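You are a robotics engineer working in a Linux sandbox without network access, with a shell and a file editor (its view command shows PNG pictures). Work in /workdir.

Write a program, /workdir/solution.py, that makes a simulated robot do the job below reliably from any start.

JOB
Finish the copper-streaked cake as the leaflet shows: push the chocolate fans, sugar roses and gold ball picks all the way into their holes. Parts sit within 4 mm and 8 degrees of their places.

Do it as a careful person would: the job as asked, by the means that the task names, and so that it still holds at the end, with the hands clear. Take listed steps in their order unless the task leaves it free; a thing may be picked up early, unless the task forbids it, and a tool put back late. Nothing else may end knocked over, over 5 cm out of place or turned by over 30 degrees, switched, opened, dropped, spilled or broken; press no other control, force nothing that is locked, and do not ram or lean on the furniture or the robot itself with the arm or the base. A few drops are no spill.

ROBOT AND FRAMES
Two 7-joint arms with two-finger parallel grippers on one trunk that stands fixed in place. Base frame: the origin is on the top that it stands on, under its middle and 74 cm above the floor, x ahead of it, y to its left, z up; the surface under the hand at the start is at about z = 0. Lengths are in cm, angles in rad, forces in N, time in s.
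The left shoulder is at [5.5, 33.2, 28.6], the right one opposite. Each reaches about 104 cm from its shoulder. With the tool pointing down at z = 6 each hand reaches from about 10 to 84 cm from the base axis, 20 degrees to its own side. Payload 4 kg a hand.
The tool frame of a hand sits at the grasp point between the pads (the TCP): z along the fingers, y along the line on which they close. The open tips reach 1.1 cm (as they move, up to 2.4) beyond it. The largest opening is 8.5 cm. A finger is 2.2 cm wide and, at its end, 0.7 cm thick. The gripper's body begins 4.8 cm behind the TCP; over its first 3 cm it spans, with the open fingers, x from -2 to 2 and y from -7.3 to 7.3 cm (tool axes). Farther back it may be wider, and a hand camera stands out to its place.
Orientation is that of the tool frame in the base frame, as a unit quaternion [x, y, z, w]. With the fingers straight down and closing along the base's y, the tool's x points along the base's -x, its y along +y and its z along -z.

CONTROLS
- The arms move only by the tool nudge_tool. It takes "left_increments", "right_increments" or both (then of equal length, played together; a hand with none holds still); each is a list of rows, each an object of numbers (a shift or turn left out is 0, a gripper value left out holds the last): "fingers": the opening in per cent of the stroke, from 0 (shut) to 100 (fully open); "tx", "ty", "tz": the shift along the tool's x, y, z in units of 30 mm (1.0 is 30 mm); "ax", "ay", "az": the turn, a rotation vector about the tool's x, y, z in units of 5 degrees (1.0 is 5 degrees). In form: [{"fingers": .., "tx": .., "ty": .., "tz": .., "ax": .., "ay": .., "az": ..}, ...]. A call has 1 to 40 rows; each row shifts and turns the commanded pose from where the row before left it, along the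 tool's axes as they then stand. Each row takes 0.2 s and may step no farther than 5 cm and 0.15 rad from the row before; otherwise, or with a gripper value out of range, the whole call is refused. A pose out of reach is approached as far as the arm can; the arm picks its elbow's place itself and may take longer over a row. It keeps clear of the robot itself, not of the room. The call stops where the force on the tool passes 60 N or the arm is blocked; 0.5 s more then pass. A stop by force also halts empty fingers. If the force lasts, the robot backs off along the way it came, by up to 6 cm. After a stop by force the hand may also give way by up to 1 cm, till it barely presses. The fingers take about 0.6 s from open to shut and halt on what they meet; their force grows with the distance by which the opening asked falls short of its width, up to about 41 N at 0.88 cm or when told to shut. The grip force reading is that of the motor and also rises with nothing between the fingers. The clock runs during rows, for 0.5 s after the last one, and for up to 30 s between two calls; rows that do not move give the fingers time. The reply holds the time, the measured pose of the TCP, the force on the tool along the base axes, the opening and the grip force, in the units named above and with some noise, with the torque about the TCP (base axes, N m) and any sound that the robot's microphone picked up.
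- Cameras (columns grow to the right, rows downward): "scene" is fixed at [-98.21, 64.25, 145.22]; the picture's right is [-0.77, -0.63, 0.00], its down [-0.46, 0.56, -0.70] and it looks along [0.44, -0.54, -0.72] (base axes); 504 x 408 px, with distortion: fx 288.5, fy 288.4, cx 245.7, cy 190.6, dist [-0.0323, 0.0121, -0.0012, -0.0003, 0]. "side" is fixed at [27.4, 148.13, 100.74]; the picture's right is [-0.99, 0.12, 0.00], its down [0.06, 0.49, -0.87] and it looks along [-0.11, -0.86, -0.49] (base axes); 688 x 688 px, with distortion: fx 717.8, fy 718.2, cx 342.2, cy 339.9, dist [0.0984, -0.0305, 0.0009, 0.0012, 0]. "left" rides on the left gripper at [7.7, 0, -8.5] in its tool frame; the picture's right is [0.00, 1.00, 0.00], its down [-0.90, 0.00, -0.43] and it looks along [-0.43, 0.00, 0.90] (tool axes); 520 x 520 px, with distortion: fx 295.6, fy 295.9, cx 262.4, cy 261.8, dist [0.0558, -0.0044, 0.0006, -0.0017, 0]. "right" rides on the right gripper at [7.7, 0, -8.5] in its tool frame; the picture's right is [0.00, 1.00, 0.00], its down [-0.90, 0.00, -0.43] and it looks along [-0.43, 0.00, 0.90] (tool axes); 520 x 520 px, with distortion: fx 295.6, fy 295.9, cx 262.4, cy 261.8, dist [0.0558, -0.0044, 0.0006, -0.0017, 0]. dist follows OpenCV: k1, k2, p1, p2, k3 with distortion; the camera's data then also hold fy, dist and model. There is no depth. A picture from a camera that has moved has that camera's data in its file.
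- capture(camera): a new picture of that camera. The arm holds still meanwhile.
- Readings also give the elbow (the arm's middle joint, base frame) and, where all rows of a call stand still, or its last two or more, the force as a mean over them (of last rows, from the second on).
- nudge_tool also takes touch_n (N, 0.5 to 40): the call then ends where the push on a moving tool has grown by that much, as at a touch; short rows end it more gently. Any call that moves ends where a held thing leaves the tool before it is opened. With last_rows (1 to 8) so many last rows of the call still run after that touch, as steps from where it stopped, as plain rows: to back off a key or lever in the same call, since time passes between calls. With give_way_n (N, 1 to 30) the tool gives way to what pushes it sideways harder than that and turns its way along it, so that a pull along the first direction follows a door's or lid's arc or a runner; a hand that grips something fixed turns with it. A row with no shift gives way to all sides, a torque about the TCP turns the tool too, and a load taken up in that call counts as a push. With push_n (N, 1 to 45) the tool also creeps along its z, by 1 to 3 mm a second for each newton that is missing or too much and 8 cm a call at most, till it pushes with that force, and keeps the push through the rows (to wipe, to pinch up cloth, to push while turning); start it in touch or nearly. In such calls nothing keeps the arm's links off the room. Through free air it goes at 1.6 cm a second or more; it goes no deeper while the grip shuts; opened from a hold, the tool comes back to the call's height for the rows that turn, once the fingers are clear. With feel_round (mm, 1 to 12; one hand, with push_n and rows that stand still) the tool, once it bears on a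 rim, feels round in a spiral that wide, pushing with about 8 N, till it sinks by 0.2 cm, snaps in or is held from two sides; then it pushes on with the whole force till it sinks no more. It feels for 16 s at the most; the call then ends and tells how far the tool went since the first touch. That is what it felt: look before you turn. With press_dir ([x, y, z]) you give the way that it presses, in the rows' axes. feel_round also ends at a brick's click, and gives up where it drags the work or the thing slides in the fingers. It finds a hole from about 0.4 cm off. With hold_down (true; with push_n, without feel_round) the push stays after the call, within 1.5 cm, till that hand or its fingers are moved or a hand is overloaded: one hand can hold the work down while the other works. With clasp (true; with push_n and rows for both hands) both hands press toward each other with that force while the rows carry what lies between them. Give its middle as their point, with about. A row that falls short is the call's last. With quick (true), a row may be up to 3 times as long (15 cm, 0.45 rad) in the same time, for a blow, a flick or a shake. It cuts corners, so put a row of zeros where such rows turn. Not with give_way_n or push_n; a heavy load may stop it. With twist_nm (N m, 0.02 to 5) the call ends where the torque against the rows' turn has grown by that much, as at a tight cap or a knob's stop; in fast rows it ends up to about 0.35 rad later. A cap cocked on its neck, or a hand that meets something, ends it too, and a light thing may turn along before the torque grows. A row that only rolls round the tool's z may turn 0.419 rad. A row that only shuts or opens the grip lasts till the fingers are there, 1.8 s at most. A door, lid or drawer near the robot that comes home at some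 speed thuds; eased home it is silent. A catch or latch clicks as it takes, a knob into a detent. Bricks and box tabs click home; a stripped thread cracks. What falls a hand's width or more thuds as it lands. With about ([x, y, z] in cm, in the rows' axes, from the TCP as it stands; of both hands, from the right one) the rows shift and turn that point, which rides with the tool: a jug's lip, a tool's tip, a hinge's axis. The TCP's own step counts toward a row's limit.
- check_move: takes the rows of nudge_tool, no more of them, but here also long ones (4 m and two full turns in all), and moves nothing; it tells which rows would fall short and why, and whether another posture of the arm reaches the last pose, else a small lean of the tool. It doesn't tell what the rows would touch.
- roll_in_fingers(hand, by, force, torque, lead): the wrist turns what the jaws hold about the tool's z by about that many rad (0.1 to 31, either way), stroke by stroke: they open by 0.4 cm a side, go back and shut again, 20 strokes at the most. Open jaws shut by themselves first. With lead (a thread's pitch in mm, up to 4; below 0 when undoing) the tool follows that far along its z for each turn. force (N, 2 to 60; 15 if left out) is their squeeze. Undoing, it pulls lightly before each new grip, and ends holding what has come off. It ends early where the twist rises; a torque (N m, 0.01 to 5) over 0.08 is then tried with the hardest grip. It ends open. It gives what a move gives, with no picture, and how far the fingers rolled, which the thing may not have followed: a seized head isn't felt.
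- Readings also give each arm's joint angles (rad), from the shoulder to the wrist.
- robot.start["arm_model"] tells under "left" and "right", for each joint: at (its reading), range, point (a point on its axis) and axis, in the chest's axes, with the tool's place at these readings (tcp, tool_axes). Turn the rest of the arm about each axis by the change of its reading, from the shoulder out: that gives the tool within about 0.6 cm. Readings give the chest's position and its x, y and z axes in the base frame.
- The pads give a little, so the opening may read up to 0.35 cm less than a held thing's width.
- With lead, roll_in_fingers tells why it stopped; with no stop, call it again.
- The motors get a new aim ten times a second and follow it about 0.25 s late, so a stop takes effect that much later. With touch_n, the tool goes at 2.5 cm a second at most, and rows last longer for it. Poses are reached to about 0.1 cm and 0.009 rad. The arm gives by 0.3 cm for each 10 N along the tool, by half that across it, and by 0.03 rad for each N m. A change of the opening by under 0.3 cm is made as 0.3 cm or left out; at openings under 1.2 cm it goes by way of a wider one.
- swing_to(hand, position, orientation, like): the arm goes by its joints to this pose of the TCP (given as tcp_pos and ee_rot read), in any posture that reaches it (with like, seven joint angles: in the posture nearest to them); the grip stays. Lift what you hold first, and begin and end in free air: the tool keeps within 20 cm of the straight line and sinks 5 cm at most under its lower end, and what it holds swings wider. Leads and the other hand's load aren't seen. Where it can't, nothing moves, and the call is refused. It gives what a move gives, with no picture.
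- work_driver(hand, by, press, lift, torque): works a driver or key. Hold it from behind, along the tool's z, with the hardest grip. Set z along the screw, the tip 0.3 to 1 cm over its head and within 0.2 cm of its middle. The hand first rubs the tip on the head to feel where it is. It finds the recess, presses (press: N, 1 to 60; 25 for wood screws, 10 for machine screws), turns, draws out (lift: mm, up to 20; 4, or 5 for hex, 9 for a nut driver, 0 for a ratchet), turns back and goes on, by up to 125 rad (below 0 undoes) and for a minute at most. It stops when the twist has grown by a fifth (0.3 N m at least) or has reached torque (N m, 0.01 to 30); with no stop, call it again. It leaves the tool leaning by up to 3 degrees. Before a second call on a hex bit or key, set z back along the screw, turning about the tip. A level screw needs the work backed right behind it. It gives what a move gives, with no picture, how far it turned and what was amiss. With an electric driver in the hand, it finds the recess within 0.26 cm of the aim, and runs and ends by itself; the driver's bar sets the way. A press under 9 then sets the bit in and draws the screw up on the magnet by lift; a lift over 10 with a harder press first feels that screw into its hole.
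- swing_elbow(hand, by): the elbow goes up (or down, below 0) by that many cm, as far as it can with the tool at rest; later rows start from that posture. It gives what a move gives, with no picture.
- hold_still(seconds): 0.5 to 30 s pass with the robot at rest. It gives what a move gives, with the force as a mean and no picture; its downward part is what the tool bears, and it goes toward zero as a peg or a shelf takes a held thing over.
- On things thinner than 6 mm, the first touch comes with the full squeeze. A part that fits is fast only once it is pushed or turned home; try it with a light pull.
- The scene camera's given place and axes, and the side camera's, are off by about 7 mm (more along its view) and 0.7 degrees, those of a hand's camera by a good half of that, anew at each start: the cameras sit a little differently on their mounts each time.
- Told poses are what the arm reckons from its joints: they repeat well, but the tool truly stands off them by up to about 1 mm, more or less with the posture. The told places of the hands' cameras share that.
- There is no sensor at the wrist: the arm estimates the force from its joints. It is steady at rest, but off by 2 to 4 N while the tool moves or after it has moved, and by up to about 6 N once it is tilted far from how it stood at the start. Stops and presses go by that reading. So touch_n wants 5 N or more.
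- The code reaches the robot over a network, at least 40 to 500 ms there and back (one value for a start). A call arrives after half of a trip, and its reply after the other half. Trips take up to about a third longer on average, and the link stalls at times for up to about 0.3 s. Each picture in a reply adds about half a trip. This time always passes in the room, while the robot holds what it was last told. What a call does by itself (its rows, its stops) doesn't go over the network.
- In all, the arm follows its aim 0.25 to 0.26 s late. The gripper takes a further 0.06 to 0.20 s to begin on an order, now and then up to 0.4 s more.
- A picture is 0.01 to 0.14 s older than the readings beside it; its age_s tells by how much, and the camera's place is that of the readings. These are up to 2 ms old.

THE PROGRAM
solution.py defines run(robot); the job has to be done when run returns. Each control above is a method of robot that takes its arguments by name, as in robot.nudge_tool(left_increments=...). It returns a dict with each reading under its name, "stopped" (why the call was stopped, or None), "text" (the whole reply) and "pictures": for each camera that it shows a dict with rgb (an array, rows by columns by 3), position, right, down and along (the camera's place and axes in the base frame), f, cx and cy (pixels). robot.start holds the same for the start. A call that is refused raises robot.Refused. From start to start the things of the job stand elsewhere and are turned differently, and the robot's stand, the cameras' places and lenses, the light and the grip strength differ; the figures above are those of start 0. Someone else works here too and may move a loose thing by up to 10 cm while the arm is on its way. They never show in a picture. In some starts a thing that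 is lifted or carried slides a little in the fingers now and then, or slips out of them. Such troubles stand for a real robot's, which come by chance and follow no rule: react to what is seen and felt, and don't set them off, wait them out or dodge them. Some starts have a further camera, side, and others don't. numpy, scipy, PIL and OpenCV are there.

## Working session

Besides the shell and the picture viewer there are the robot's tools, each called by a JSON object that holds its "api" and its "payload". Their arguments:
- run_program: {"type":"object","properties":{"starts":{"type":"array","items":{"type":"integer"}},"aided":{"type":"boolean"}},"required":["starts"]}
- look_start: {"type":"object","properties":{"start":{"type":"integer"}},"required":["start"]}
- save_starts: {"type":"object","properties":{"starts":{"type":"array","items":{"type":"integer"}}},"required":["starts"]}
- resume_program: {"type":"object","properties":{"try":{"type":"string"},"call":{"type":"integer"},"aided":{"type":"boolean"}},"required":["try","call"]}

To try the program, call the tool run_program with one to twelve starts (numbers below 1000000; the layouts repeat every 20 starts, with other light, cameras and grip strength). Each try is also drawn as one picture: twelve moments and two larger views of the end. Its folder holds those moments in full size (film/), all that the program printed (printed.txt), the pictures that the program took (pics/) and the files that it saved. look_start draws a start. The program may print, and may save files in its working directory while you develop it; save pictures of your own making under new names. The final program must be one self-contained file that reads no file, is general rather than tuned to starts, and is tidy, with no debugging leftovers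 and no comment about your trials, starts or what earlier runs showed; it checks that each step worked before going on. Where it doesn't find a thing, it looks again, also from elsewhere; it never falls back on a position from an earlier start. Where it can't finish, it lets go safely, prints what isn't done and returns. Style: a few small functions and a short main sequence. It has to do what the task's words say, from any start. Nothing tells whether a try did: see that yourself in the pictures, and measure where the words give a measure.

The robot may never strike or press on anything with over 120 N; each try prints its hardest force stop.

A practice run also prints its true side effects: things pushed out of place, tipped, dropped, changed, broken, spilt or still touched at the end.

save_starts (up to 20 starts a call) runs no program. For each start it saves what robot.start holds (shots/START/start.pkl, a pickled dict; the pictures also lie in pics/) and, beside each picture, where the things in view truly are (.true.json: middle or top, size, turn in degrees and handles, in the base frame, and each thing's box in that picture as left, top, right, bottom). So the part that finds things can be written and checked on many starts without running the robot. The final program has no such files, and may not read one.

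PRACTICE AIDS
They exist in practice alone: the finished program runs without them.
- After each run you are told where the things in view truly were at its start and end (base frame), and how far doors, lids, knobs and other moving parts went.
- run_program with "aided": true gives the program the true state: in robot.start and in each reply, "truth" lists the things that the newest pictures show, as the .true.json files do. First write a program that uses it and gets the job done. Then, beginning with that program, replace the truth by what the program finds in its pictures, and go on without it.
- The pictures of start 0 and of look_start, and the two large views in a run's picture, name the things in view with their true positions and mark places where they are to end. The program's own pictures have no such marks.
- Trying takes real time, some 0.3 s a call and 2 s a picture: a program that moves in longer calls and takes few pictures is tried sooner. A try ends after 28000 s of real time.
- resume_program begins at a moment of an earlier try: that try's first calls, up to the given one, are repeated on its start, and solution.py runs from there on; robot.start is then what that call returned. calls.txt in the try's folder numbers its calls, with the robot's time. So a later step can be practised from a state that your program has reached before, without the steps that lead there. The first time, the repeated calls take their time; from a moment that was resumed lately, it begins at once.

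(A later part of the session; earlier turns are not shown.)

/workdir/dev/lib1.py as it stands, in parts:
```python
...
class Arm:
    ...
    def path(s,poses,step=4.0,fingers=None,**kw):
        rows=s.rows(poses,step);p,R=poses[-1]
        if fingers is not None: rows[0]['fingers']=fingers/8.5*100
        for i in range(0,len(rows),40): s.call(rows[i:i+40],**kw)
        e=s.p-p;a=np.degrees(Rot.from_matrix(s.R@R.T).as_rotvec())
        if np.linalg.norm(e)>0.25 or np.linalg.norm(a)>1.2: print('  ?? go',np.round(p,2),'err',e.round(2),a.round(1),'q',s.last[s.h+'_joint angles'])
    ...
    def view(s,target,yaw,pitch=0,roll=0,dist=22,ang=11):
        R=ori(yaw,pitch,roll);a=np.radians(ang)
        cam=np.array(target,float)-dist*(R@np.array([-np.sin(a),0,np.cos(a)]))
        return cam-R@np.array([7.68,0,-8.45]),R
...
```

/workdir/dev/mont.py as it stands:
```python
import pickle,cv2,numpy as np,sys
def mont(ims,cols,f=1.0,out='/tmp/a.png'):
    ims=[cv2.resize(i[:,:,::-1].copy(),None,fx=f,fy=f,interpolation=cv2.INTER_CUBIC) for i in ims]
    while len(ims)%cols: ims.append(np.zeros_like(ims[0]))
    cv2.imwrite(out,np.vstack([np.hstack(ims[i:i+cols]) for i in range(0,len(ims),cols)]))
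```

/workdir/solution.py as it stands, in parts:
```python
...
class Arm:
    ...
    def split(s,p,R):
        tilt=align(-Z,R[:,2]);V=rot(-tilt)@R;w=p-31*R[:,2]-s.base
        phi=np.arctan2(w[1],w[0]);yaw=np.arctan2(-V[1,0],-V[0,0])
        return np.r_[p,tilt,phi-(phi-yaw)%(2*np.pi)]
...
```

```bash
cd /workdir; cat > src/a_head.py <<'E'
"""Decorate the cake as its leaflet shows.

The left hand does the work and finds things with its own camera. The right hand's camera
measures how each part's stem lies in the fingers. Lengths are in cm, angles in degrees.
"""
from collections import namedtuple

import cv2
import numpy as np
from scipy import ndimage
from scipy.optimize import least_squares
from scipy.spatial.transform import Rotation

X, Y, Z = np.eye(3)

# ---------------------------------------------------------------- the job, as on the leaflet

# width: across the fingers; ask: the opening that holds it without harm; length: from the
# gripped point to the stem's end; inset: of that point behind the fingertips; stem: half of
# the stem's end along the tool's x and y.
Kind = namedtuple("Kind", "name colour width ask length inset stem")
FAN = Kind("chocolate fan", "copper", 0.4, 0.0, 6.4, 1.1, (0.75, 0.2))
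LARGE = Kind("large ball pick", "gold", 3.2, 2.75, 4.3, 0.7, (0.25, 0.25))
SMALL = Kind("small ball pick", "gold", 2.0, 1.58, 3.7, 0.55, (0.25, 0.25))
PINK = Kind("pink rose", "pink", 3.3, 2.8, 4.0, 0.7, (0.25, 0.25))
WHITE = Kind("white rose", "white", 3.3, 2.8, 4.0, 0.7, (0.25, 0.25))

# hole: from the middle of the cake's top, with the fans toward x; yaw: of the hand, such that
# the fingers pass between the parts set before (None for the holes in the cake's side).
Site = namedtuple("Site", "kind hole yaw")
LEAFLET = [
    Site(FAN, (5.8, 3.3, 0), -242),
    Site(FAN, (5.8, -3.3, 0), -298),
    Site(LARGE, (1.2, 6.8, 0), -195),
    Site(LARGE, (1.2, -2.3, 0), -195),
    Site(WHITE, (1.0, 2.3, 0), -127),
    Site(PINK, (-3.8, 5.8, 0), -187),
    Site(PINK, (0.6, -6.9, 0), -127),
    Site(SMALL, (-3.8, 0.8, 0), -125),
    Site(SMALL, (-4.0, -5.4, 0), -190),
    Site(SMALL, (-7.4, 2.6, 0), -168),
    Site(SMALL, (-9.27, 3.75, -6.6), None),
    Site(SMALL, (-9.14, -4.07, -4.2), None),
]
TOP_SITES = [site for site in LEAFLET if site.yaw is not None]
SIDE_SITES = [site for site in LEAFLET if site.yaw is None]

CAKE_RADIUS = 10.0
CAKE_HEIGHT = 16.5  # of its top over the table: a first guess, then measured
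HOLE_DEPTH = 2.6
RIM_RADIUS, RIM_DROP = 13.3, 12.4  # the turntable's rim, from the middle of the cake's top
RACK_FLOOR = 1.35  # height of the stems' ends in the racks

# ---------------------------------------------------------------- the robot

FINGERTIP = 2.4  # beyond the TCP, at small openings
FINGER_HALF_WIDTH = 1.1
STROKE = 8.5
LENS = np.array([7.68, 0.0, -8.45])  # a hand camera's place in its tool frame
TRAVEL_HEIGHT = 29.5  # clears the decorated cake below and the shelf above
STATION = np.array([38.0, -5.0, 8.0])  # where the left hand shows a stem's end to the right


class Trouble(Exception):
    """A step did not work out."""


class Slipped(Trouble):
    """The part has left the fingers."""


# ---------------------------------------------------------------- geometry

def unit(vector):
    return vector / np.linalg.norm(vector)


def wrap(angle):
    return (angle + 180) % 360 - 180


def azimuth(vector):
    return np.degrees(np.arctan2(vector[1], vector[0]))


def spin(vector):
    """The rotation matrix of a rotation vector given in degrees."""
    return Rotation.from_rotvec(vector, degrees=True).as_matrix()


def turn_between(start, end):
    """The shortest rotation vector that takes one direction to another."""
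    axis = np.cross(start, end)
    sine = np.linalg.norm(axis)
    return axis * np.degrees(np.arctan2(sine, start @ end)) / max(sine, 1e-9)


def facing(yaw, pitch=0.0, roll=0.0):
    """Tool axes with the fingers down; pitch leans the wrist toward the camera's side."""
    lean = Rotation.from_euler("ZYX", [yaw, -pitch, roll], degrees=True)
    return lean.as_matrix() @ np.diag([-1.0, 1.0, -1.0])


def plane_axes(normal):
    """Two unit vectors across a normal, as rows; x and y for a level plane."""
    return spin(turn_between(Z, normal)).T[:2]


def nearest_point(rays):
    """The point nearest to rays given as (origin, direction)."""
    across = [np.eye(3) - np.outer(way, way) for _, way in rays]
    return np.linalg.solve(sum(across), sum(a @ origin for a, (origin, _) in zip(across, rays)))


def viewpoint(target, axes, distance, off_axis=11.0):
    """The pose from which a hand's camera has the target in sight, clear of the fingers."""
    sight = axes @ spin(-off_axis * Y) @ Z
    return target - distance * sight - axes @ LENS, axes


E
cat > src/b_vision.py <<'E'
# ---------------------------------------------------------------- pictures

class View:
    """A hand camera's picture. The mount (shift, turn) corrects the camera's told pose."""

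    def __init__(self, picture, mount=np.zeros(6), gains=1.0):
        self.picture = picture
        self.gains = gains
        told = np.array([picture["right"], picture["down"], picture["along"]]).T
        self.origin = picture["position"] + told @ mount[:3]
        self.axes = told @ spin(mount[3:])

    def project(self, points):
        picture = self.picture
        local = (points - self.origin) @ self.axes
        x, y = (local[..., i] / np.maximum(local[..., 2], 1e-3) for i in (0, 1))
        k1, k2, p1, p2, k3 = picture.get("dist", np.zeros(5))
        r2 = np.minimum(x * x + y * y, 3.0)
        bulge = 1 + r2 * (k1 + r2 * (k2 + r2 * k3))
        near_x, near_y = np.clip(x, -2, 2), np.clip(y, -2, 2)
        u = x * bulge + 2 * p1 * near_x * near_y + p2 * (r2 + 2 * near_x ** 2)
        v = y * bulge + 2 * p2 * near_x * near_y + p1 * (r2 + 2 * near_y ** 2)
        return np.stack([picture["f"] * u + picture["cx"],
                         picture.get("fy", picture["f"]) * v + picture["cy"]], axis=-1)

    def ray(self, point):
        return self.origin, unit(point - self.origin)

    def patch(self, centre, axes, span, step):
        """The picture laid onto a square of a plane: its colours and its points."""
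        ticks = np.arange(-round(span / step), round(span / step) + 1) * step
        points = centre + ticks[None, :, None] * axes[0] + ticks[:, None, None] * axes[1]
        pixels = np.clip(self.project(points), -9, 9999).astype(np.float32)
        colours = cv2.remap(self.picture["rgb"].astype(np.float32), pixels, None, cv2.INTER_LINEAR)
        return colours * np.float32(self.gains), points


def white_balance(pictures):
    """Gains that give the blue board its own hue, whatever the light."""
    pixels = np.concatenate([p["rgb"].reshape(-1, 3) for p in pictures]).astype(float)
    board = pixels[(pixels[:, 2] > 1.08 * pixels[:, 0]) & (pixels[:, 1] > 50)]
    if len(board) < 2000:
        return np.ones(3)
    seen = np.median(board, axis=0)
    return np.array([0.87, 1.0, 1.145]) * seen[1] / seen


def has_colour(colours, name):
    red, green, blue = np.moveaxis(cv2.GaussianBlur(colours, (0, 0), 1.0) + 1, -1, 0)
    red, blue = red / green, blue / green
    return (green > 12) & {
        "cake": (red + blue < 1.81) & (red < 1.02),
        "gold": (blue < 0.66) & (red > 1.04) & (red < 1.55),
        "copper": (blue < 0.8) & (red > 1.45),
        "pink": (blue > 0.9) & (red > 1.35),
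        "white": (abs(red - blue) < 0.15) & (abs(red + blue - 2) < 0.15),
    }[name]


def blobs(mask):
    labels, count = ndimage.label(mask)
    return [labels == i + 1 for i in range(count) if (labels == i + 1).sum() > 8]


def find_holes(view, centre, normal, span):
    """The middles of the black holes that lie open on a plane of the cake."""
    step = 0.05
    colours, points = view.patch(centre, plane_axes(normal), span + 0.6, step)
    light = colours[..., :2].max(axis=-1)
    around = cv2.morphologyEx(cv2.GaussianBlur(light, (0, 0), 1.5), cv2.MORPH_CLOSE, np.ones((21, 21)))
    shade = light / np.maximum(around, 20)
    icing = has_colour(colours, "cake")
    found = []
    for blob in blobs(shade < 0.5):
        if not 0.11 < blob.sum() * step ** 2 < 0.9 or shade[blob].min() > 0.33:
            continue
        distance = ndimage.distance_transform_edt(~blob) * step
        rim, surround = (distance > 0.12) & (distance < 0.2), (distance > 0.35) & (distance < 0.5)
        if np.mean(shade[rim] > 0.65) > 0.95 and icing[surround].mean() > 0.6:
            weight = np.clip(0.75 - shade, 0, 0.5) * (distance < 0.12)
            found.append(np.tensordot(weight, points) / weight.sum())
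    return found


def roundness(colours, radius):
    """For each pixel, how well the edges about it follow a circle of that radius (in pixels)."""
    smooth = cv2.GaussianBlur(np.log(colours + 20), (0, 0), 0.06 * radius + 0.5)
    down, across = np.gradient(smooth, axis=(0, 1))
    slope = (across + 1j * down) * radius
    edges = (slope ** 2).sum(axis=-1) / ((abs(slope) ** 2).sum(axis=-1) + 0.5)
    ticks = np.arange(-int(1.4 * radius), int(1.4 * radius) + 1)
    offset = ticks[None, :] + 1j * ticks[:, None]
    ring = np.exp(-((abs(offset) / radius - 1) / 0.1) ** 2)
    ring = ring * np.exp(2j * np.angle(offset)) / ring.sum()
    return sum(cv2.filter2D(part(edges), -1, part(ring)) for part in (np.real, np.imag))


def find_heads(view, kind, centre, normal, span):
    """Round heads of a kind, as (score, point on the plane), the clearest first."""
    step = max(0.05, span / 200)
    radius = (1.5 if kind in (PINK, WHITE) else kind.width / 2) / step
    colours, points = view.patch(centre, plane_axes(normal), span + kind.width, step)
    colour = has_colour(colours, kind.colour).astype(np.float32)
    inside = cv2.blur(colour, (int(1.4 * radius) | 1,) * 2)
    score = roundness(colours, radius) * np.clip(inside / (0.45 if kind.colour == "gold" else 0.8), 0, 1)
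    if kind is SMALL:
        score *= cv2.blur(colour, (int(3.6 * radius) | 1,) * 2) < 0.36
    peaks = (score == ndimage.maximum_filter(score, int(3 * radius))) & (score > 0.33)
    peaks &= np.linalg.norm(points - centre, axis=-1) < span
    found = []
    for row, column in np.argwhere(peaks):
        near = np.s_[row - 3:row + 4, column - 3:column + 4]
        weight = np.maximum(score[near] - 0.93 * score[row, column], 0)
        found.append((score[row, column], np.tensordot(weight, points[near]) / weight.sum()))
    return sorted(found, key=lambda head: -head[0])


def find_fans(view, centre, span):
    """Upright fans seen from above, as (point on the level plane, azimuth of their top edge)."""
    step = max(0.06, span / 200)
    colours, points = view.patch(centre, plane_axes(Z), span + 4, step)
    copper = has_colour(colours, "copper")
    found = []
    for blob in blobs(ndimage.binary_dilation(copper, iterations=int(0.3 / step))):
        cloud = points[blob & copper]
        axes = np.linalg.eigh(np.cov(cloud.T))[1][:, ::-1]
        low, high = np.percentile(cloud @ axes, [1, 99], axis=0)
        middle = axes @ (low + high) / 2
        if 4.2 < high[0] - low[0] < 7.5 and np.linalg.norm(middle - centre) < span:
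            found.append((middle, azimuth(axes[:, 0])))
    return found


def find_stem(view, guess, half_width):
    """An upright stem against the blue board: its end and a point higher on its middle line."""
    step = 0.025
    across = unit(np.cross(guess - view.origin, Z))
    colours, points = view.patch(guess + 0.7 * Z, np.array([across, Z]), 2.4, step)
    warmth = cv2.GaussianBlur(colours[..., 0] - colours[..., 2], (0, 0), 1.5)
    board = np.median(warmth[:25])
    solid = warmth > board + 0.13 * np.median(colours[:25, :, 1])
    shapes = [blob for blob in blobs(solid) if blob.sum() * step ** 2 > 0.4]
    if not shapes:
        return None
    shape = min(shapes, key=lambda blob: np.argwhere(blob)[0, 0])
    first = np.argwhere(shape)[0, 0]
    rows = [row for row in range(first + 22, min(first + 85, len(shape)))
            if abs(shape[row].sum() * step / 2 - half_width) < 0.1 + 0.15 * half_width]
    if first < 25 or len(rows) < 20:
        return None
    level = np.median(warmth[rows][shape[rows]])
    cover = np.clip(((warmth - board) / (level - board) - 0.3) / 0.4, 0, 1)
    cover *= ndimage.binary_dilation(shape, iterations=4)
    middles = cover[rows] @ np.arange(len(cover)) / cover[rows].sum(axis=1)
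    line = np.polyfit(rows, middles, 1)
    end = np.argmax(cover.max(axis=1) > 0.5) - 0.5
    return [points[0, 0] + step * (np.polyval(line, row) * across + row * Z) for row in (end, end + 60)]


def edge_profile(view, spot, half_width):
    """Horizontal edges in a strip of the picture through a held part."""
    smooth = cv2.GaussianBlur(np.log(view.picture["rgb"].astype(np.float32) + 20), (0, 0), 1.0)
    edges = np.linalg.norm(np.gradient(smooth, axis=0), axis=-1)
    (left, top), (right, bottom) = np.round(spot).astype(int)
    return np.sqrt(edges[top:bottom, left:right])
E
cat > dev/t1.py <<'E'
import sys,pickle,time;sys.path.insert(0,'/workdir/dev')
exec(open('/workdir/src/a_head.py').read()+open('/workdir/src/b_vision.py').read())
np.set_printoptions(precision=2,suppress=True,linewidth=170)
L=pickle.load(open('/workdir/runs/010_start8/left_log.pkl','rb'))
sv=[c for n,c,r in L if n=='survey'];g=white_balance(sv);print(g)
for c in sv:
    v=View(c,gains=g);t=time.time();ctr=np.r_[v.origin[:2]-[6,0],0]
    for k in (LARGE,SMALL,PINK,WHITE):
        print(k.name,[(round(float(s),2),p[:2].round(1).tolist()) for s,p in find_heads(v,k,ctr+Z*(1.35+k.length),Z,20)])
    print('fan',find_fans(v,ctr+Z*8,20));print('holes',len(find_holes(v,np.array([29,30,16.5]),Z,11)),time.time()-t)
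src=[(FAN,(24.1,7)),(LARGE,(23.9,65.1)),(WHITE,(18.4,9.5)),(SMALL,(23.9,51)),(PINK,(18.6,2.6))]
for (k,p),o,q in zip(src,[c for n,c,r in L if n=='over'],[c for n,c,r in L if n=='pre']):
    gs=np.r_[p,1.35+k.length]
    for c in(o,q):
        v=View(c,gains=g)
        print(k.name,find_fans(v,gs,2) if k is FAN else find_heads(v,k,gs,unit(v.origin-gs),1.5))
R=pickle.load(open('/workdir/runs/010_start8/right_log.pkl','rb'))
for i,(n,c,r) in enumerate(R[1:]):
    hw={'fing':(1.1,.5),'fan':(.75,.2)}.get(n,(.25,.25))[i%2]
    s=find_stem(View(c),STATION,hw);print(n,r['left_tcp_pos'],s)
E
python dev/t1.py
```

```text
[1.01 1.   1.01]
large ball pick [(0.85, [24.1, 65.6]), (0.83, [24.2, 58.4])]
small ball pick [(0.78, [24.0, 51.1]), (0.73, [18.4, 67.0]), (0.71, [18.5, 49.1]), (0.69, [18.4, 55.1]), (0.69, [18.4, 61.0]), (0.49, [23.3, 58.2]), (0.41, [23.1, 65.6]), (0.37, [24.7, 65.6])]
pink rose []
white rose [(0.35, [31.9, 42.8]), (0.35, [25.2, 49.1])]
fan []
holes 0 0.26149892807006836
large ball pick []
small ball pick []
pink rose []
white rose [(0.35, [25.0, 48.1]), (0.33, [25.1, 11.7])]<string>:246: RuntimeWarning: Degrees of freedom <= 0 for slice
numpy/lib/_function_base_impl.py:2914: RuntimeWarning: divide by zero encountered in divide
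  c *= np.true_divide(1, fact)
numpy/lib/_function_base_impl.py:2914: RuntimeWarning: invalid value encountered in multiply
  c *= np.true_divide(1, fact)
Traceback (most recent call last):
  File "/workdir/dev/t1.py", line 10, in <module>
    print('fan',find_fans(v,ctr+Z*8,20));print('holes',len(find_holes(v,np.array([29,30,16.5]),Z,11)),time.time()-t)
                ~~~~~~~~~^^^^^^^^^^^^^^
  File "<string>", line 246, in find_fans
numpy.linalg.LinAlgError: Eigenvalues did not converge
```

```bash
cd /workdir; python - <<'E'
s=open('src/b_vision.py').read()
s=s.replace("""        cloud = points[blob & copper]
""","""        cloud = points[blob & copper]
        if len(cloud) * step ** 2 < 0.8:
            continue
""")
open('src/b_vision.py','w').write(s)
E
python dev/t1.py | sed 's/array//g; s/np.float64//g' | tail -n +7
```

```text
holes 0 0.24729275703430176
large ball pick []
small ball pick []
pink rose []
white rose [(0.35, [25.0, 48.1]), (0.33, [25.1, 11.7])]
fan []
holes 10 0.27674150466918945
large ball pick []
small ball pick []
pink rose [(0.68, [18.8, 2.9]), (0.65, [18.7, -4.3])]
white rose [(0.53, [19.1, 9.9]), (0.46, [25.2, 10.6]), (0.38, [25.2, -5.0]), (0.37, [32.0, 17.9])]
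fan [(([24.38, -1.81,  8.  ]), (89.11738654314418)), (([24.43,  7.45,  8.  ]), (89.55274422316266))]
holes 0 0.23799967765808105
chocolate fan [(([24.28,  6.61,  7.75]), (90.1637930617044))]
chocolate fan [(([24.19,  7.51,  7.75]), (90.23876855722995))]
large ball pick [(np.float32(0.85505927), ([24.2 , 65.4 ,  5.66]))]
large ball pick [(np.float32(0.7944895), ([23.83, 65.37,  5.69]))]
white rose [(np.float32(0.5494057), ([18.46, 10.07,  5.35]))]
white rose [(np.float32(0.5999423), ([18.38,  9.45,  5.38]))]
small ball pick [(np.float32(0.8513487), ([24.13, 51.22,  5.05]))]
small ball pick [(np.float32(0.7669189), ([23.71, 51.18,  5.15]))]
pink rose [(np.float32(0.53123504), ([19.03,  3.24,  5.35]))]
pink rose [(np.float32(0.6433209), ([18.54,  2.59,  5.38]))]
fing [38.05, -4.98, 10.43] [([37.74, -5.  ,  7.34]), ([37.75, -5.  ,  8.84])]
fing [38.06, -5.02, 10.48] None
fan [38.09, -5.02, 15.64] [([37.71, -5.  ,  7.69]), ([37.71, -5.  ,  9.19])]
fan [37.96, -4.97, 15.64] [([37.68, -5.  ,  7.51]), ([37.69, -5.  ,  9.01])]
L [38.03, -4.87, 13.81] [([37.77, -5.  ,  7.79]), ([37.79, -5.  ,  9.29])]
L [37.95, -5.1, 13.9] [([37.76, -5.  ,  7.76]), ([37.74, -5.  ,  9.26])]
R [38.02, -5.17, 13.49] [([37.77, -5.  ,  7.36]), ([37.77, -5.  ,  8.86])]
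R [37.94, -5.01, 13.59] [([37.81, -5.  ,  7.79]), ([37.77, -5.  ,  9.29])]
S [37.8, -4.94, 13.66] [([37.5 , -5.  ,  7.91]), ([37.48, -5.  ,  9.41])]
S [37.98, -5.02, 13.57] [([37.72, -5.  ,  7.74]), ([37.73, -5.  ,  9.24])]
R [38.05, -5.03, 13.47] [([37.57, -5.  ,  7.56]), ([37.6 , -5.  ,  9.06])]
R [38.05, -4.99, 13.58] [([37.81, -5.  ,  7.66]), ([37.79, -5.  ,  9.16])]
```

```bash
cd /workdir; python - <<'E'
s=open('src/b_vision.py').read()
i=s.index('def edge_profile')
s=s[:i]+'''def hold_pattern(view, ends, half_width):
    """The cross edges in a strip of the picture, from one end of a held part to the other."""
    smooth = cv2.GaussianBlur(np.log(view.picture["rgb"].astype(np.float32) + 20), (0, 0), 1.0)
    edges = np.sqrt(np.linalg.norm(np.gradient(smooth, axis=0), axis=-1))
    (_, top), (column, bottom) = np.round(ends).astype(int)
    return edges[top:bottom, column - half_width:column + half_width + 1]
'''
open('src/b_vision.py','w').write(s)
E
cat > dev/t2.py <<'E'
import sys,pickle,time;sys.path.insert(0,'/workdir/dev')
exec(open('/workdir/src/a_head.py').read()+open('/workdir/src/b_vision.py').read())
from mont import mont
np.set_printoptions(precision=2,suppress=True,linewidth=170)
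L=pickle.load(open('/workdir/runs/010_start8/left_log.pkl','rb'))
def E(c):
    sm=cv2.GaussianBlur(np.log(c['rgb'].astype(np.float32)+20),(0,0),1.0)
    return np.sqrt(np.linalg.norm(np.gradient(sm,axis=0),axis=-1))
box=iter([(256,375,4),(273,372,22),(272,366,22),(275,356,13),(272,366,22)])
ims=[]
for n,c,r in L:
    if n=='station':
        t,b,w=next(box);ref=E(c)[t:b,259-w:260+w];print();ims.append(np.repeat(np.clip(E(c)[240:390,215:305]*400,0,255).astype(np.uint8)[...,None],3,2))
    elif n=='hover' or n.startswith('in'):
        m=cv2.matchTemplate(E(c)[t-20:b+20,259-w:260+w],ref,cv2.TM_CCOEFF_NORMED)[:,0];k=m.argmax()
        d=k-20+0.5*(m[k-1]-m[k+1])/(m[k-1]-2*m[k]+m[k+1])
        print(n,'%.2f %.2f 2nd %.2f'%(d,m[k],max(m[:k-4].max(),m[k+5:].max())),end=' | ')
        if n=='hover': ims.append(np.repeat(np.clip(E(c)[240:390,215:305]*400,0,255).astype(np.uint8)[...,None],3,2))
mont(ims,10,1.8)
E
python dev/t2.py
```

```text
hover -0.04 0.76 2nd 0.26 | in-0.5 -0.07 0.78 2nd 0.26 | in-2.6 -0.07 0.53 2nd 0.30 | 
hover 0.14 0.60 2nd 0.32 | in-0.5 0.14 0.60 2nd 0.30 | in-2.6 -0.03 0.47 2nd 0.22 | 
hover 0.02 0.77 2nd 0.16 | in-0.5 0.48 0.63 2nd 0.13 | in-2.6 0.52 0.58 2nd 0.09 | 
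hover 0.32 0.65 2nd 0.36 | in-0.5 0.48 0.62 2nd 0.35 | in-2.6 0.21 0.59 2nd 0.37 | 
hover 0.03 0.76 2nd 0.33 | in-0.6 4.66 0.53 2nd 0.39 | 
```

View /tmp/a.png

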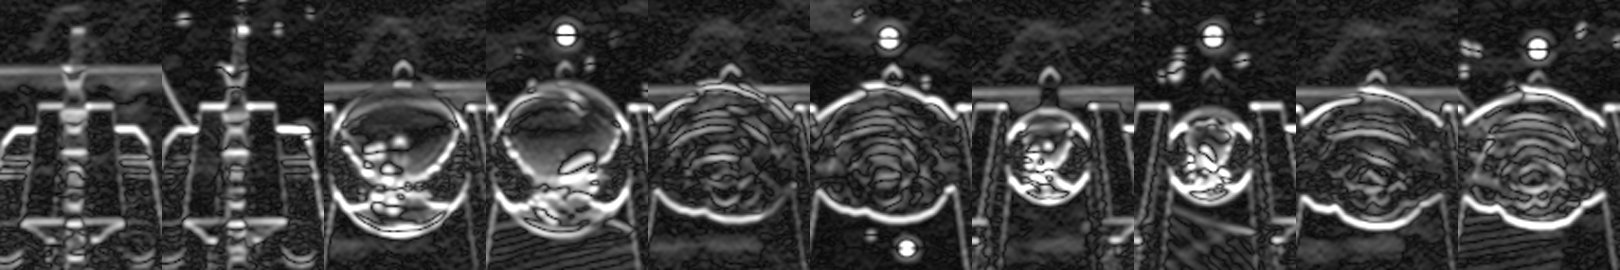

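```bash
cd /workdir; python - <<'E'
s=open('src/b_vision.py').read()
i=s.index('def hold_pattern')
s=s[:i]+'''def cross_edges(view):
    smooth = cv2.GaussianBlur(np.log(view.picture["rgb"].astype(np.float32) + 20), (0, 0), 1.0)
    edges = np.sqrt(np.minimum(np.linalg.norm(np.gradient(smooth, axis=0), axis=-1), 0.15))
    return edges - cv2.blur(edges, (1, 11))


def slide(before, after, strip):
    """By how many pixels a held part, lying in that strip of the picture, has moved."""
    (left, top), (right, bottom) = strip
    reach = 20
    match = cv2.matchTemplate(cross_edges(after)[top - reach:bottom + reach, left:right],
                              cross_edges(before)[top:bottom, left:right], cv2.TM_CCOEFF_NORMED)[:, 0]
    best = np.argmax(match[1:-1]) + 1
    low, peak, high = match[best - 1:best + 2]
    if peak < 0.15 or peak <= max(low, high):
        return reach
    return abs(best - reach + (low - high) / (2 * (low - 2 * peak + high)))


'''
s=s.replace('''    inside = cv2.blur(colour''','''    if kind is WHITE:  # its petals shade each other, so it is darker than the rack
        light = cv2.GaussianBlur(colours[..., 1], (0, 0), 0.15 / step)
        colour *= light < 0.82 * ndimage.maximum_filter(light, int(3.5 * radius))
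    inside = cv2.blur(colour''')
s=s.replace('''def find_holes(''','''def find_disc(view, centre, span):
    """The largest patch of icing on a level plane, as (area, middle)."""
    step = 0.2
    colours, points = view.patch(centre, plane_axes(Z), span, step)
    icing = max(blobs(has_colour(colours, "cake")), key=np.sum, default=None)
    if icing is None:
        return 0.0, centre
    hull = np.zeros(icing.shape, np.uint8)
    cv2.fillConvexPoly(hull, cv2.convexHull(np.argwhere(icing)[:, ::-1].astype(np.int32)), 1)
    return hull.sum() * step ** 2, points[hull > 0].mean(axis=0)


def find_holes(''')
s=s.replace('''    labels, count = ndimage.label(mask)
    return [labels == i + 1 for i in range(count) if (labels == i + 1).sum() > 8]''','''    labels, _ = ndimage.label(mask)
    sizes = np.bincount(labels.ravel())
    return [labels == label for label in range(1, len(sizes)) if sizes[label] > 20]''')
open('src/b_vision.py','w').write(s)
E
cat > src/c_arm.py <<'E'
# ---------------------------------------------------------------- arms

class Arm:
    """Moves one hand through poses, each a position and a matrix of tool axes."""

    def __init__(self, robot, hand):
        self.robot, self.hand, self.reply = robot, hand, robot.start
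        self.shoulder = np.add(robot.start["chest position"], robot.start["arm_model"][hand]["point"][1])
        self.mount, self.gains = np.zeros(6), 1.0
        self.holding = None

    @property
    def position(self):
        return np.array(self.reply[self.hand + "_tcp_pos"])

    @property
    def axes(self):
        return Rotation.from_quat(self.reply[self.hand + "_ee_rot"]).as_matrix()

    @property
    def force(self):
        return np.array(self.reply[self.hand + "_wrist_force"])

    def view(self, picture):
        return View(picture, self.mount, self.gains)

    def look(self):
        return self.view(self.robot.capture(camera=self.hand)["pictures"][self.hand])

    def wrist(self, position, axes):
        """The wrist's place, from the shoulder."""
        return position - 31 * axes[:, 2] - self.shoulder

    def chart(self, position, axes):
        """Position, lean and yaw; the yaw is counted so as not to cross the last joint's stop."""
        lean = turn_between(-Z, axes[:, 2])
        stop = azimuth(self.wrist(position, axes))
        yaw = azimuth(-spin(-lean) @ axes[:, 0])
        return np.r_[position, lean, stop - (stop - yaw) % 360]

    def rows(self, poses, step):
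        rows, position, axes = [], self.position, self.axes
        for pose in poses:
            start, end = self.chart(position, axes), self.chart(*pose)
            change = end - start
            turn = np.linalg.norm(change[3:6]) + abs(change[6])
            count = int(max(np.linalg.norm(change[:3]) / step, turn / 7.5)) + 1
            for point in np.linspace(start, end, count + 1)[1:]:
                next_axes = spin(point[3:6]) @ facing(point[6])
                shift = axes.T @ (point[:3] - position) / 3
                twist = Rotation.from_matrix(axes.T @ next_axes).as_rotvec(degrees=True) / 5
                rows.append(dict(zip(("tx", "ty", "tz", "ax", "ay", "az"), map(float, [*shift, *twist]))))
                position, axes = point[:3], next_axes
        return rows

    def play(self, rows, **options):
        try:
            self.reply = self.robot.nudge_tool(**{self.hand + "_increments": rows}, **options)
        except self.robot.Refused as refusal:
            raise Trouble(f"a move was refused: {refusal}")
        if self.holding and self.reply[self.hand + "_width"] < self.holding.ask + 0.13:
            self.holding = None
            raise Slipped("the part is not in the fingers")

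    def move(self, *poses, step=4.0):
        """Goes through the poses and makes sure of having reached the last."""
        rows = self.rows(poses, step)
        for first in range(0, len(rows), 40):
            self.play(rows[first:first + 40])
            if self.reply["stopped"]:
                self.play([{}] * 4)
                raise Trouble(self.reply["stopped"] or "the move was stopped")
        position, axes = poses[-1]
        if np.linalg.norm(self.position - position) > 1.0 or np.abs(self.axes - axes).max() > 0.08:
            raise Trouble("a pose is out of reach")

    def travel(self, position, axes):
        """Straight up, across over everything, and straight down to the pose."""
        height = max(TRAVEL_HEIGHT, position[2])
        self.move((np.r_[self.position[:2], height], self.axes),
                  (np.r_[position[:2], height], axes), (position, axes))

    def open(self, width):
        self.holding = None
        self.play([{"fingers": 100 * width / STROKE}, {}, {}])

    def grasp(self, kind):
        self.open(kind.ask)
        self.holding = kind
        self.play([{}])


E
cat > src/d_job.py <<'E'
# ---------------------------------------------------------------- the cake

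class Cake:
    """Where the middle of the cake's top is, how the cake is turned, and what it carries."""

    def __init__(self, centre):
        self.centre, self.yaw, self.filled = centre, 0.0, []

    def mouth(self, site):
        return self.centre + spin(self.yaw * Z) @ site.hole

    def normal(self, site):
        return Z if site in TOP_SITES else unit((self.mouth(site) - self.centre) * [1, 1, 0])

    def head(self, site):
        return self.mouth(site) + (site.kind.length - HOLE_DEPTH) * self.normal(site)

    def match(self, view, within):
        """The open holes of the top that a view shows, as (site, point)."""
        pairs = []
        for hole in find_holes(view, self.centre, Z, 9.0):
            site = min(TOP_SITES, key=lambda site: np.linalg.norm(self.mouth(site) - hole))
            if np.linalg.norm(self.mouth(site) - hole) < within and site not in self.filled:
                pairs.append((site, hole))
        return pairs

    def follow(self, pairs):
        """The turntable runs freely, so the yaw is taken anew from the holes in sight."""
        self.yaw += azimuth(sum((np.array([np.dot(was, now), np.cross(was, now)[2]]) for was, now in (
            (self.mouth(site) - self.centre, hole - self.centre) for site, hole in pairs)), 0.01 * X[:2]))


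def locate_cake(left, cake):
    """Looks down on the cake for its middle, and for the yaw at which its sites fit what is seen."""
    for _ in range(4):
        left.travel(*viewpoint(cake.centre, facing(-180, -10), 24))
        view = left.look()
        area, middle = find_disc(view, cake.centre, 22)
        if area < 100:
            raise Trouble("the cake is not in sight")
        shift = np.linalg.norm(middle - cake.centre)
        if shift > 0.5:
            cake.centre = middle
        if shift < 1.5:
            break
    marks = cv2.GaussianBlur(np.float32(~has_colour(view.picture["rgb"] * np.float32(view.gains), "cake")), (0, 0), 4)

    def fit(yaw):
        cake.yaw = yaw
        points = [cake.head(site) if site in cake.filled else cake.mouth(site) for site in TOP_SITES]
        return np.sqrt(ndimage.map_coordinates(marks, view.project(np.array(points)).T[::-1], order=1)).sum()

    yaws = np.arange(-180.0, 180.0)
    fits = ndimage.gaussian_filter1d([fit(yaw) for yaw in yaws], 3, mode="wrap")
    cake.yaw = yaws[np.argmax(fits)]
    cake.follow(cake.match(view, 1.0))


def calibrate(left, cake):
    """Views the holes from all round, and solves for the camera's mount and the cake's pose."""
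    sightings = []

    def misfit(guess):
        left.mount, cake.centre, cake.yaw = guess[:6], guess[6:9], guess[9]
        gaps = [left.view(picture).project(np.array([cake.mouth(site) for site in sites])) - pixels
                for picture, sites, pixels in sightings]
        return np.r_[np.concatenate(gaps).ravel(), 0.4 * left.mount]

    for lean in [(-180, 0, 0), (-90, 0, 0), (-90, 25, 0), (-180, 0, 25), (-180, 30, 0),
                 (-180, 0, -25), (-270, 25, 0), (-270, 0, 0)]:
        left.move(viewpoint(cake.centre, facing(*lean), 20))
        view = left.look()
        pairs = cake.match(view, 1.7)
        if len(pairs) >= 4:
            sites, holes = zip(*pairs)
            sightings.append((view.picture, sites, view.project(np.array(holes))))
            best = least_squares(misfit, np.r_[left.mount, cake.centre, cake.yaw], loss="soft_l1").x
            error = np.abs(misfit(best)).mean()
    if len(sightings) < 5 or error > 1.0:
        raise Trouble("the cake's holes do not match the leaflet")


def turn_cake(left, cake, yaw):
    """Presses the shut fingertips on the turntable's rim and leads it round."""
    def on_rim(angle, lift):
        axes = facing(angle - 180, 20)
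        corner = cake.centre + spin(angle * Z) @ [RIM_RADIUS, 0, lift - RIM_DROP]
        return corner - axes @ [FINGER_HALF_WIDTH, 0, FINGERTIP], axes

    for _ in range(5):
        locate_cake(left, cake)
        stroke = np.clip(wrap(yaw - cake.yaw), -85, 85)
        if abs(stroke) < 8:
            return
        angles = np.linspace(43 - stroke / 2, 43 + stroke / 2, int(abs(stroke) / 5) + 2)
        left.open(0)
        left.travel(*on_rim(angles[0], 1.2))
        left.play(left.rows([on_rim(angles[0], -0.5)], 0.2), touch_n=7)
        left.play(left.rows([on_rim(angle, 0) for angle in angles[1:]], 4.0), push_n=10)
        left.move(on_rim(angles[-1], 3))
    raise Trouble("the turntable does not follow")


# ---------------------------------------------------------------- the parts

Part = namedtuple("Part", "kind point heading")
# tip, way: the stem's end and direction in the tool frame; view, strip: how the left camera
# saw the part while they were measured.
Hold = namedtuple("Hold", "tip way view strip")


def scan(left, reach):
    """Pictures of the table along a line in front of the left arm."""
    pictures = []
    for y in (60, 30, 0):
        left.travel(np.array([reach, y, TRAVEL_HEIGHT]), facing(-180))
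        pictures.append(left.look().picture)
    return pictures


def rack_height(cake, kind):
    """The height of a part's gripped point while it stands in its rack."""
    return cake.centre[2] - CAKE_HEIGHT + RACK_FLOOR + kind.length


def find_kind(view, kind, centre, normal, span):
    """Parts of a kind about a point, as (score, Part) at that point's height."""
    if kind is FAN:
        return [(0.6, Part(kind, point - FAN_CORNER * Z, heading))
                for point, heading in find_fans(view, centre + FAN_CORNER * Z, span)]
    return [(score, Part(kind, view.origin + (point - view.origin) * (centre - view.origin)[2] / (point - view.origin)[2], None))
            for score, point in find_heads(view, kind, centre, normal, span)]


def take_stock(left, cake, pictures):
    """The parts that stand in the racks."""
    seen, stock = [], []
    for view in map(left.view, pictures):
        for kind in (FAN, LARGE, SMALL, PINK, WHITE):
            below = np.r_[view.origin[:2] - [3, 0], rack_height(cake, kind)]
            seen += find_kind(view, kind, below, Z, 20)
    for score, part in sorted(seen, key=lambda item: -item[0]):
        others = [cake.centre[:2]] + [other.point[:2] for other in stock]
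        gaps = np.linalg.norm(others - part.point[:2], axis=1)
        if score > 0.4 and gaps[0] > RIM_RADIUS + 2 and (gaps[1:] > 2.5).all():
            stock.append(part)
    return stock


def grasp_axes(left, cake, site, part):
    away = azimuth(part.point - left.shoulder)
    if site in SIDE_SITES or np.linalg.norm(left.wrist(part.point + Z, facing(0))) < 25.5:
        return facing(away - 180, 15)
    if part.kind is FAN:
        return facing(part.heading + 180 * round((site.yaw + cake.yaw - part.heading) / 180))
    return facing(site.yaw + cake.yaw)


def grip_point(kind):
    return (FINGERTIP - kind.inset) * Z


def pick(left, cake, site, part):
    """Takes a part out of its rack. Returns its stem's direction in the tool frame."""
    kind = part.kind

    def over(lift):
        axes = grasp_axes(left, cake, site, part)
        return part.point + lift * Z - axes @ grip_point(kind), axes

    left.open(kind.width + 1.4)
    left.travel(*over(4.5))
    for _ in range(3):
        view = left.look()
        found = find_kind(view, kind, part.point, unit(view.origin - part.point), 2.0)
        if not found:
            raise Missing(f"the {kind.name} is not where it was")
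        shift = np.linalg.norm(found[0][1].point - part.point)
        part = found[0][1]
        if shift < 0.6:
            break
        left.move(over(4.5))
    left.move(over(1.5))
    left.move(over(0), step=1.0)
    left.grasp(kind)
    way = -left.axes[2]
    left.move(over(3.0), step=0.5)
    return way


# ---------------------------------------------------------------- measuring a held part

def show(left, point, way, yaw):
    """The pose that has a point of the tool frame at the station, with that way upright."""
    axes = facing(yaw) @ spin(turn_between(way, Z))
    return STATION - axes @ point, axes


def set_up_station(left, right):
    """Points the right camera at the station and sets it true on the left fingertips."""
    position, axes = viewpoint(STATION, facing(-90, -70), 15, off_axis=15)
    right.travel(position + 12 * Z, axes)
    right.move((position, axes))
    left.open(0)
    left.travel(*show(left, FINGERTIP * Z, Z, -180))
    view = right.look()
    stem = find_stem(view, STATION, FINGER_HALF_WIDTH)
    if stem is None:
        raise Trouble("the right camera does not see the left fingertips")
    edge = left.position + left.axes @ [0, 0.58 * np.sign(left.axes[:, 1] @ (view.origin - STATION)), FINGERTIP]
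    origin, sight = view.ray(stem[0])
    right.mount[:3] = view.axes.T @ (edge - origin - sight * (sight @ (edge - origin)))


def inspect(left, right, way):
    """Shows the held part to the right camera from two sides, to find its stem in the tool frame."""
    kind = left.holding
    guess = grip_point(kind) + kind.length * way
    planes = []
    for yaw, half_width, go in ((-90, kind.stem[1], left.travel), (-180, kind.stem[0], lambda *pose: left.move(pose))):
        go(*show(left, guess, way, yaw))
        own = left.look() if yaw == -180 else None
        view = right.look()
        stem = find_stem(view, STATION, half_width)
        if stem is None:
            raise Trouble("the stem is not seen at the station")
        eye, end, upper = ((point - left.position) @ left.axes for point in (view.origin, *stem))
        planes.append((eye, unit(np.cross(end - eye, upper - eye))))
    (first_eye, first_normal), (_, normal) = planes
    tip = eye + (end - eye) * (first_normal @ (first_eye - eye)) / (first_normal @ (end - eye))
    along = unit(np.cross(first_normal, normal))
    along *= np.sign(along @ way)
    head = tip - kind.length * along
    radius = 1.6 if kind is FAN else kind.width / 2
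    top, middle = own.project(left.position + np.array([tip, head]) @ left.axes.T)
    size = radius * own.picture["f"] / np.linalg.norm(head - LENS)
    half = 4 if kind is FAN else 0.7 * size
    strip = np.round([[middle[0] - half, top[1] - 4], [middle[0] + half + 1, middle[1] + size + 4]]).astype(int)
    return Hold(tip, along, own, strip)


# ---------------------------------------------------------------- setting a part

def setting_axes(cake, site, way):
    """The hand's axes that put a stem, lying that way in the tool frame, along the site's hole."""
    normal = cake.normal(site)
    if site in TOP_SITES:
        axes = facing(site.yaw + cake.yaw)
    else:  # rolled, to keep the last joint off its stop
        axes = spin(35 * normal) @ facing(azimuth(normal), -75)
    return spin(turn_between(axes @ way, -normal)) @ axes


def side_waypoints(cake, site, pose):
    """From an upright hand over the table down to one beside a pose at the cake's side."""
    normal = cake.normal(site)
    above = np.r_[(cake.mouth(site) + 11 * normal)[:2], TRAVEL_HEIGHT]
    return (above, facing(-180)), (pose[0] + 3 * normal + 5 * np.cross(Z, normal) + 2 * Z, pose[1])


def sight_hole(view, mouth, normal, within):
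    holes = [hole for hole in find_holes(view, mouth, normal, within) if np.linalg.norm(hole - mouth) < within]
    if not holes:
        raise Missing("the hole is not in sight")
    return min(holes, key=lambda hole: np.linalg.norm(hole - mouth))


def approach(left, cake, site, hold):
    """Brings the stem before its hole. Returns the hole's mouth as seen from there, and the view."""
    def hover():
        axes = setting_axes(cake, site, hold.way)
        return cake.mouth(site) + (3.4 if site.kind is FAN else 2.4) * cake.normal(site) - axes @ hold.tip, axes

    if site in TOP_SITES:
        left.travel(*hover())
        view = left.look()
        cake.follow(cake.match(view, 1.2))
        return sight_hole(view, cake.mouth(site), Z, 0.5), view
    above, beside = side_waypoints(cake, site, hover())
    left.travel(*above)
    left.move(beside)
    view = left.look()
    mouth = sight_hole(view, cake.mouth(site), cake.normal(site), 1.8)
    first = view.ray(mouth)
    cake.follow([(site, mouth)])
    left.move(hover())
    view = left.look()
    mouth = nearest_point([first, view.ray(sight_hole(view, cake.mouth(site), cake.normal(site), 0.6))])
    cake.follow([(site, mouth)])
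    return mouth, view


def withdraw(left, cake, site):
    """Backs off along the hole's axis, and from the cake's side on up to an upright hand."""
    normal = cake.normal(site)
    height = (left.position + FINGERTIP * left.axes[:, 2] - cake.mouth(site)) @ normal
    pose = left.position + max(5.5 - height, 0) * normal, left.axes
    left.move(pose, step=1.0)
    if site in SIDE_SITES:
        left.move(*side_waypoints(cake, site, pose)[::-1])


def insert(left, cake, site, hold):
    """Leads the stem into its hole in stages, watching the part in the fingers and the force."""
    mouth, view = approach(left, cake, site, hold)
    normal, axes = cake.normal(site), setting_axes(cake, site, hold.way)
    if slide(hold.view, view, hold.strip) > 1.3:
        raise Trouble("the part has slid in the fingers")
    corners = np.array([[-FINGER_HALF_WIDTH, 0, FINGERTIP], [FINGER_HALF_WIDTH, 0, FINGERTIP]])
    deepest = min(HOLE_DEPTH + 0.1, ((hold.tip - corners) @ hold.way).min() - 0.1)
    free = None
    for depth, allowed in ((-1.0, None), (-0.3, 1.3), (0.6, 2.5), (1.3, None), (2.0, None), (deepest, 6.0)):
        left.move((mouth - depth * normal - axes @ hold.tip, axes), step=0.35)
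        if depth < 0:
            free = left.force @ normal
        elif depth < deepest and left.force @ normal - free > 4.5:
            raise Trouble("the stem meets resistance")
        if allowed and slide(hold.view, left.look(), hold.strip) > allowed:
            raise Trouble("the part has slid in the fingers")
    left.open(site.kind.width + 0.45)
    left.move((left.position + 4 * normal, axes), step=1.0)


def misplacement(left, cake, site):
    """How far the part at a site is seen off its place."""
    view, place = left.look(), cake.head(site)
    origin, sight = view.ray(place)
    found = find_kind(view, site.kind, place, -sight, 1.5)
    return np.linalg.norm(np.cross(found[0][1].point - origin, sight)) if found else np.inf


def push_home(left, cake, site):
    """Pushes a part that stands proud in with the shut fingertips."""
    normal = cake.normal(site)
    axes = setting_axes(cake, site, Z)
    crown = cake.head(site) + site.kind.width / 2 * normal
    left.move((crown + 2.5 * normal - FINGERTIP * axes[:, 2], axes))
    left.open(0)
    for gap, step in ((-0.05, 0.3), (3.0, 1.0)):
        left.move((crown + gap * normal - FINGERTIP * axes[:, 2], axes), step=step)
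    left.open(site.kind.width + 0.45)


def set_part(left, right, cake, site, way):
    """Measures the held part and sets it, measuring anew whenever it has moved in the fingers."""
    for attempt in range(6):
        try:
            hold = inspect(left, right, way)
            try:
                insert(left, cake, site, hold)
                off = misplacement(left, cake, site)
                if site in SIDE_SITES and 0.2 < off < 1.5:
                    push_home(left, cake, site)
                    off = misplacement(left, cake, site)
                return off < 0.6
            finally:
                withdraw(left, cake, site)
        except Trouble as trouble:
            print(f"{site.kind.name}: {trouble}")
            if not left.holding:
                raise
            if isinstance(trouble, Missing):
                locate_cake(left, cake)
    raise Trouble("the stem does not go in")


def lay_down(left):
    """Lets go of a held part just over the board."""
    position, axes = show(left, grip_point(left.holding) + left.holding.length * Z, Z, -180)
    left.travel(position - (STATION[2] - RACK_FLOOR - 0.5) * Z, axes)
    left.open(STROKE / 2)


def fill(left, right, cake, site, stock):
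    for attempt in range(5):
        try:
            if not any(part.kind is site.kind for part in stock):
                stock[:] = take_stock(left, cake, scan(left, 20 + 8 * (attempt % 3)))
            parts = [part for part in stock if part.kind is site.kind]
            if not parts:
                continue
            part = max(parts, key=lambda part: np.linalg.norm(part.point - left.shoulder))
            if set_part(left, right, cake, site, pick(left, cake, site, part)):
                stock[:] = [other for other in stock if other is not part]
                cake.filled.append(site)
                return
        except Trouble as trouble:
            print(f"{site.kind.name}: {trouble}")
            if left.holding:
                lay_down(left)
            if isinstance(trouble, Missing):
                stock.clear()


def prepare(left, right):
    """Finds the cake and the parts, and sets both cameras true."""
    right.travel(np.array([36.0, -16.0, TRAVEL_HEIGHT]), facing(-90))
    for reach in (20, 32, 44):
        pictures = scan(left, reach)
        left.gains = white_balance(pictures)
        views = [left.view(picture) for picture in pictures]
        _, centre = max((find_disc(view, np.r_[view.origin[:2], CAKE_HEIGHT], 30) for view in views),
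                        key=lambda disc: disc[0])
        cake = Cake(centre)
        try:
            locate_cake(left, cake)
            calibrate(left, cake)
            set_up_station(left, right)
            return cake, take_stock(left, cake, pictures)
        except Trouble as trouble:
            print(trouble)
    raise Trouble("the cake is not found")


def run(robot):
    left, right = Arm(robot, "left"), Arm(robot, "right")
    cake, stock = prepare(left, right)
    first_yaw = cake.yaw
    for site in TOP_SITES:
        fill(left, right, cake, site, stock)
    turn_cake(left, cake, 104 - 181)
    for site in SIDE_SITES:
        fill(left, right, cake, site, stock)
    turn_cake(left, cake, first_yaw)
    right.move((right.position + 15 * Z, right.axes))
    left.travel(np.array([20.0, 60.0, TRAVEL_HEIGHT]), facing(-180))
    print("not done:", [site for site in LEAFLET if site not in cake.filled])
E
python - <<'E'
s=open('/workdir/src/a_head.py').read()
s=s.replace('''# ---------------------------------------------------------------- geometry''','''class Missing(Trouble):
    """Something is not where it was expected."""


# ---------------------------------------------------------------- geometry''')
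s=s.replace('HOLE_DEPTH = 2.6\n','HOLE_DEPTH = 2.6\nFAN_CORNER = 0.6  # height of a fan\'s corners over its gripped point\n')
open('/workdir/src/a_head.py','w').write(s)
E
cat > dev/debug.py <<'E'

# ---- development logging (not part of the final program)
import pickle as _pk, sys as _sys, time as _time, traceback as _tb
np.set_printoptions(precision=2,suppress=True,linewidth=170)
_LOG=[];_S={'truth':None,'t':0}
_look=Arm.look
def _look2(self):
    r=self.robot.capture(camera=self.hand);v=self.view(r['pictures'][self.hand]);L=_S['left']
    _LOG.append(dict(fn=_sys._getframe(1).f_code.co_name,hand=self.hand,pic=v.picture,mount=np.array(self.mount),gains=self.gains,t=_S['t'],p=L.position,R=L.axes,site=_S.get('site'),truth=_S['truth'],cake=(_S['cake'].centre.copy(),_S['cake'].yaw) if 'cake' in _S else None));return v
Arm.look=_look2
_play=Arm.play
def _play2(self,rows,**k):
    if self.hand=='left':_S['left']=self
    try:_play(self,rows,**k)
    finally:
        _S['t']=self.reply['time'];_S['truth']=self.reply.get('truth')
        e=[l for l in self.reply['text'].split('\n') if not l.startswith(('left','right','time','chest','head pan','truth'))]
        if e and not k: print('  !!',_S['t'],_sys._getframe(2).f_code.co_name,str(e)[:160])
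Arm.play=_play2
def _near(p):
    T=[t for t in _S['truth'] or [] if 'size' in t and 'cake' not in t['name'] and 'turnt' not in t['name']]
    return min(T,key=lambda t:np.linalg.norm(np.array(t['centre'])-p)) if T else None
def _wrap(name,after=None,before=None):
    f=globals()[name]
    def g(*a,**k):
        if before: before(*a)
        r=f(*a,**k)
        if after: after(r,*a)
        return r
    globals()[name]=g
def _p(*a): print(*a,end=' ')
_wrap('calibrate',lambda r,l,c:print('cal',l.mount,c.centre,round(c.yaw,2),l.gains))
_wrap('set_up_station',lambda r,l,ri:print('station',ri.mount[:3]))
_wrap('take_stock',lambda r,*a:print('stock',[(p.kind.name[:2],*p.point[:2].round(1).tolist()) for p in r]))
_wrap('locate_cake',lambda r,l,c:print('cake',c.centre,round(c.yaw,1)),lambda l,c:_S.update(cake=c))
def _fill(l,r,c,site,st): _S['site']=LEAFLET.index(site);_p(f"#{_S['site']} t{_S['t']:.0f}")
_wrap('fill',lambda *a:print(),_fill)
def _insp(h,l,r,way):
    k=l.holding;_p('| tip',h.tip-grip_point(k)-k.length*way,'tilt',turn_between(way,h.way)[:2].round(1),'N',l.reply['left_grasp_force'])
    _S['strip']=h.strip;_LOG[-1]['hold']=(h.tip,h.way,h.strip)
_wrap('inspect',_insp)
_wrap('approach',lambda r,l,c,s,h:_p('hole',r[0]-c.mouth(s),'yaw %.1f'%c.yaw))
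_wrap('slide',lambda r,*a:_p('%.1f/%.1fN'%(r,_S['left'].force@_S['cake'].normal(LEAFLET[_S['site']]))))
def _mis(r,l,c,s):
    t=_near(c.mouth(s));_p('off %.2f'%r,*((t['centre'],t['tilt']) if t else ()))
_wrap('misplacement',_mis)
_wrap('push_home',lambda *a:_p('PUSH'))
_run=run
def run(robot):
    try:_run(robot)
    except Exception:_tb.print_exc(file=_sys.stdout)
    finally:
        for e in _LOG: e['pic']=dict(e['pic'],rgb=cv2.imencode('.png',e['pic']['rgb'])[1])
        _pk.dump(_LOG,open('log.pkl','wb'))
E
cat > dev/build.sh <<'E'
cd /workdir; cat src/a_head.py src/b_vision.py src/c_arm.py src/d_job.py > solution.py
[ "$1" = final ] || cat dev/debug.py >> solution.py
python -c "import ast;ast.parse(open('solution.py').read())"; wc -l solution.py
E
sh dev/build.sh; df -h /workdir | tail -1; du -sh runs/010_start8
```

```text
894 solution.py
/dev/vda        252G  1.8G   80G   3% /
60M	runs/010_start8
```

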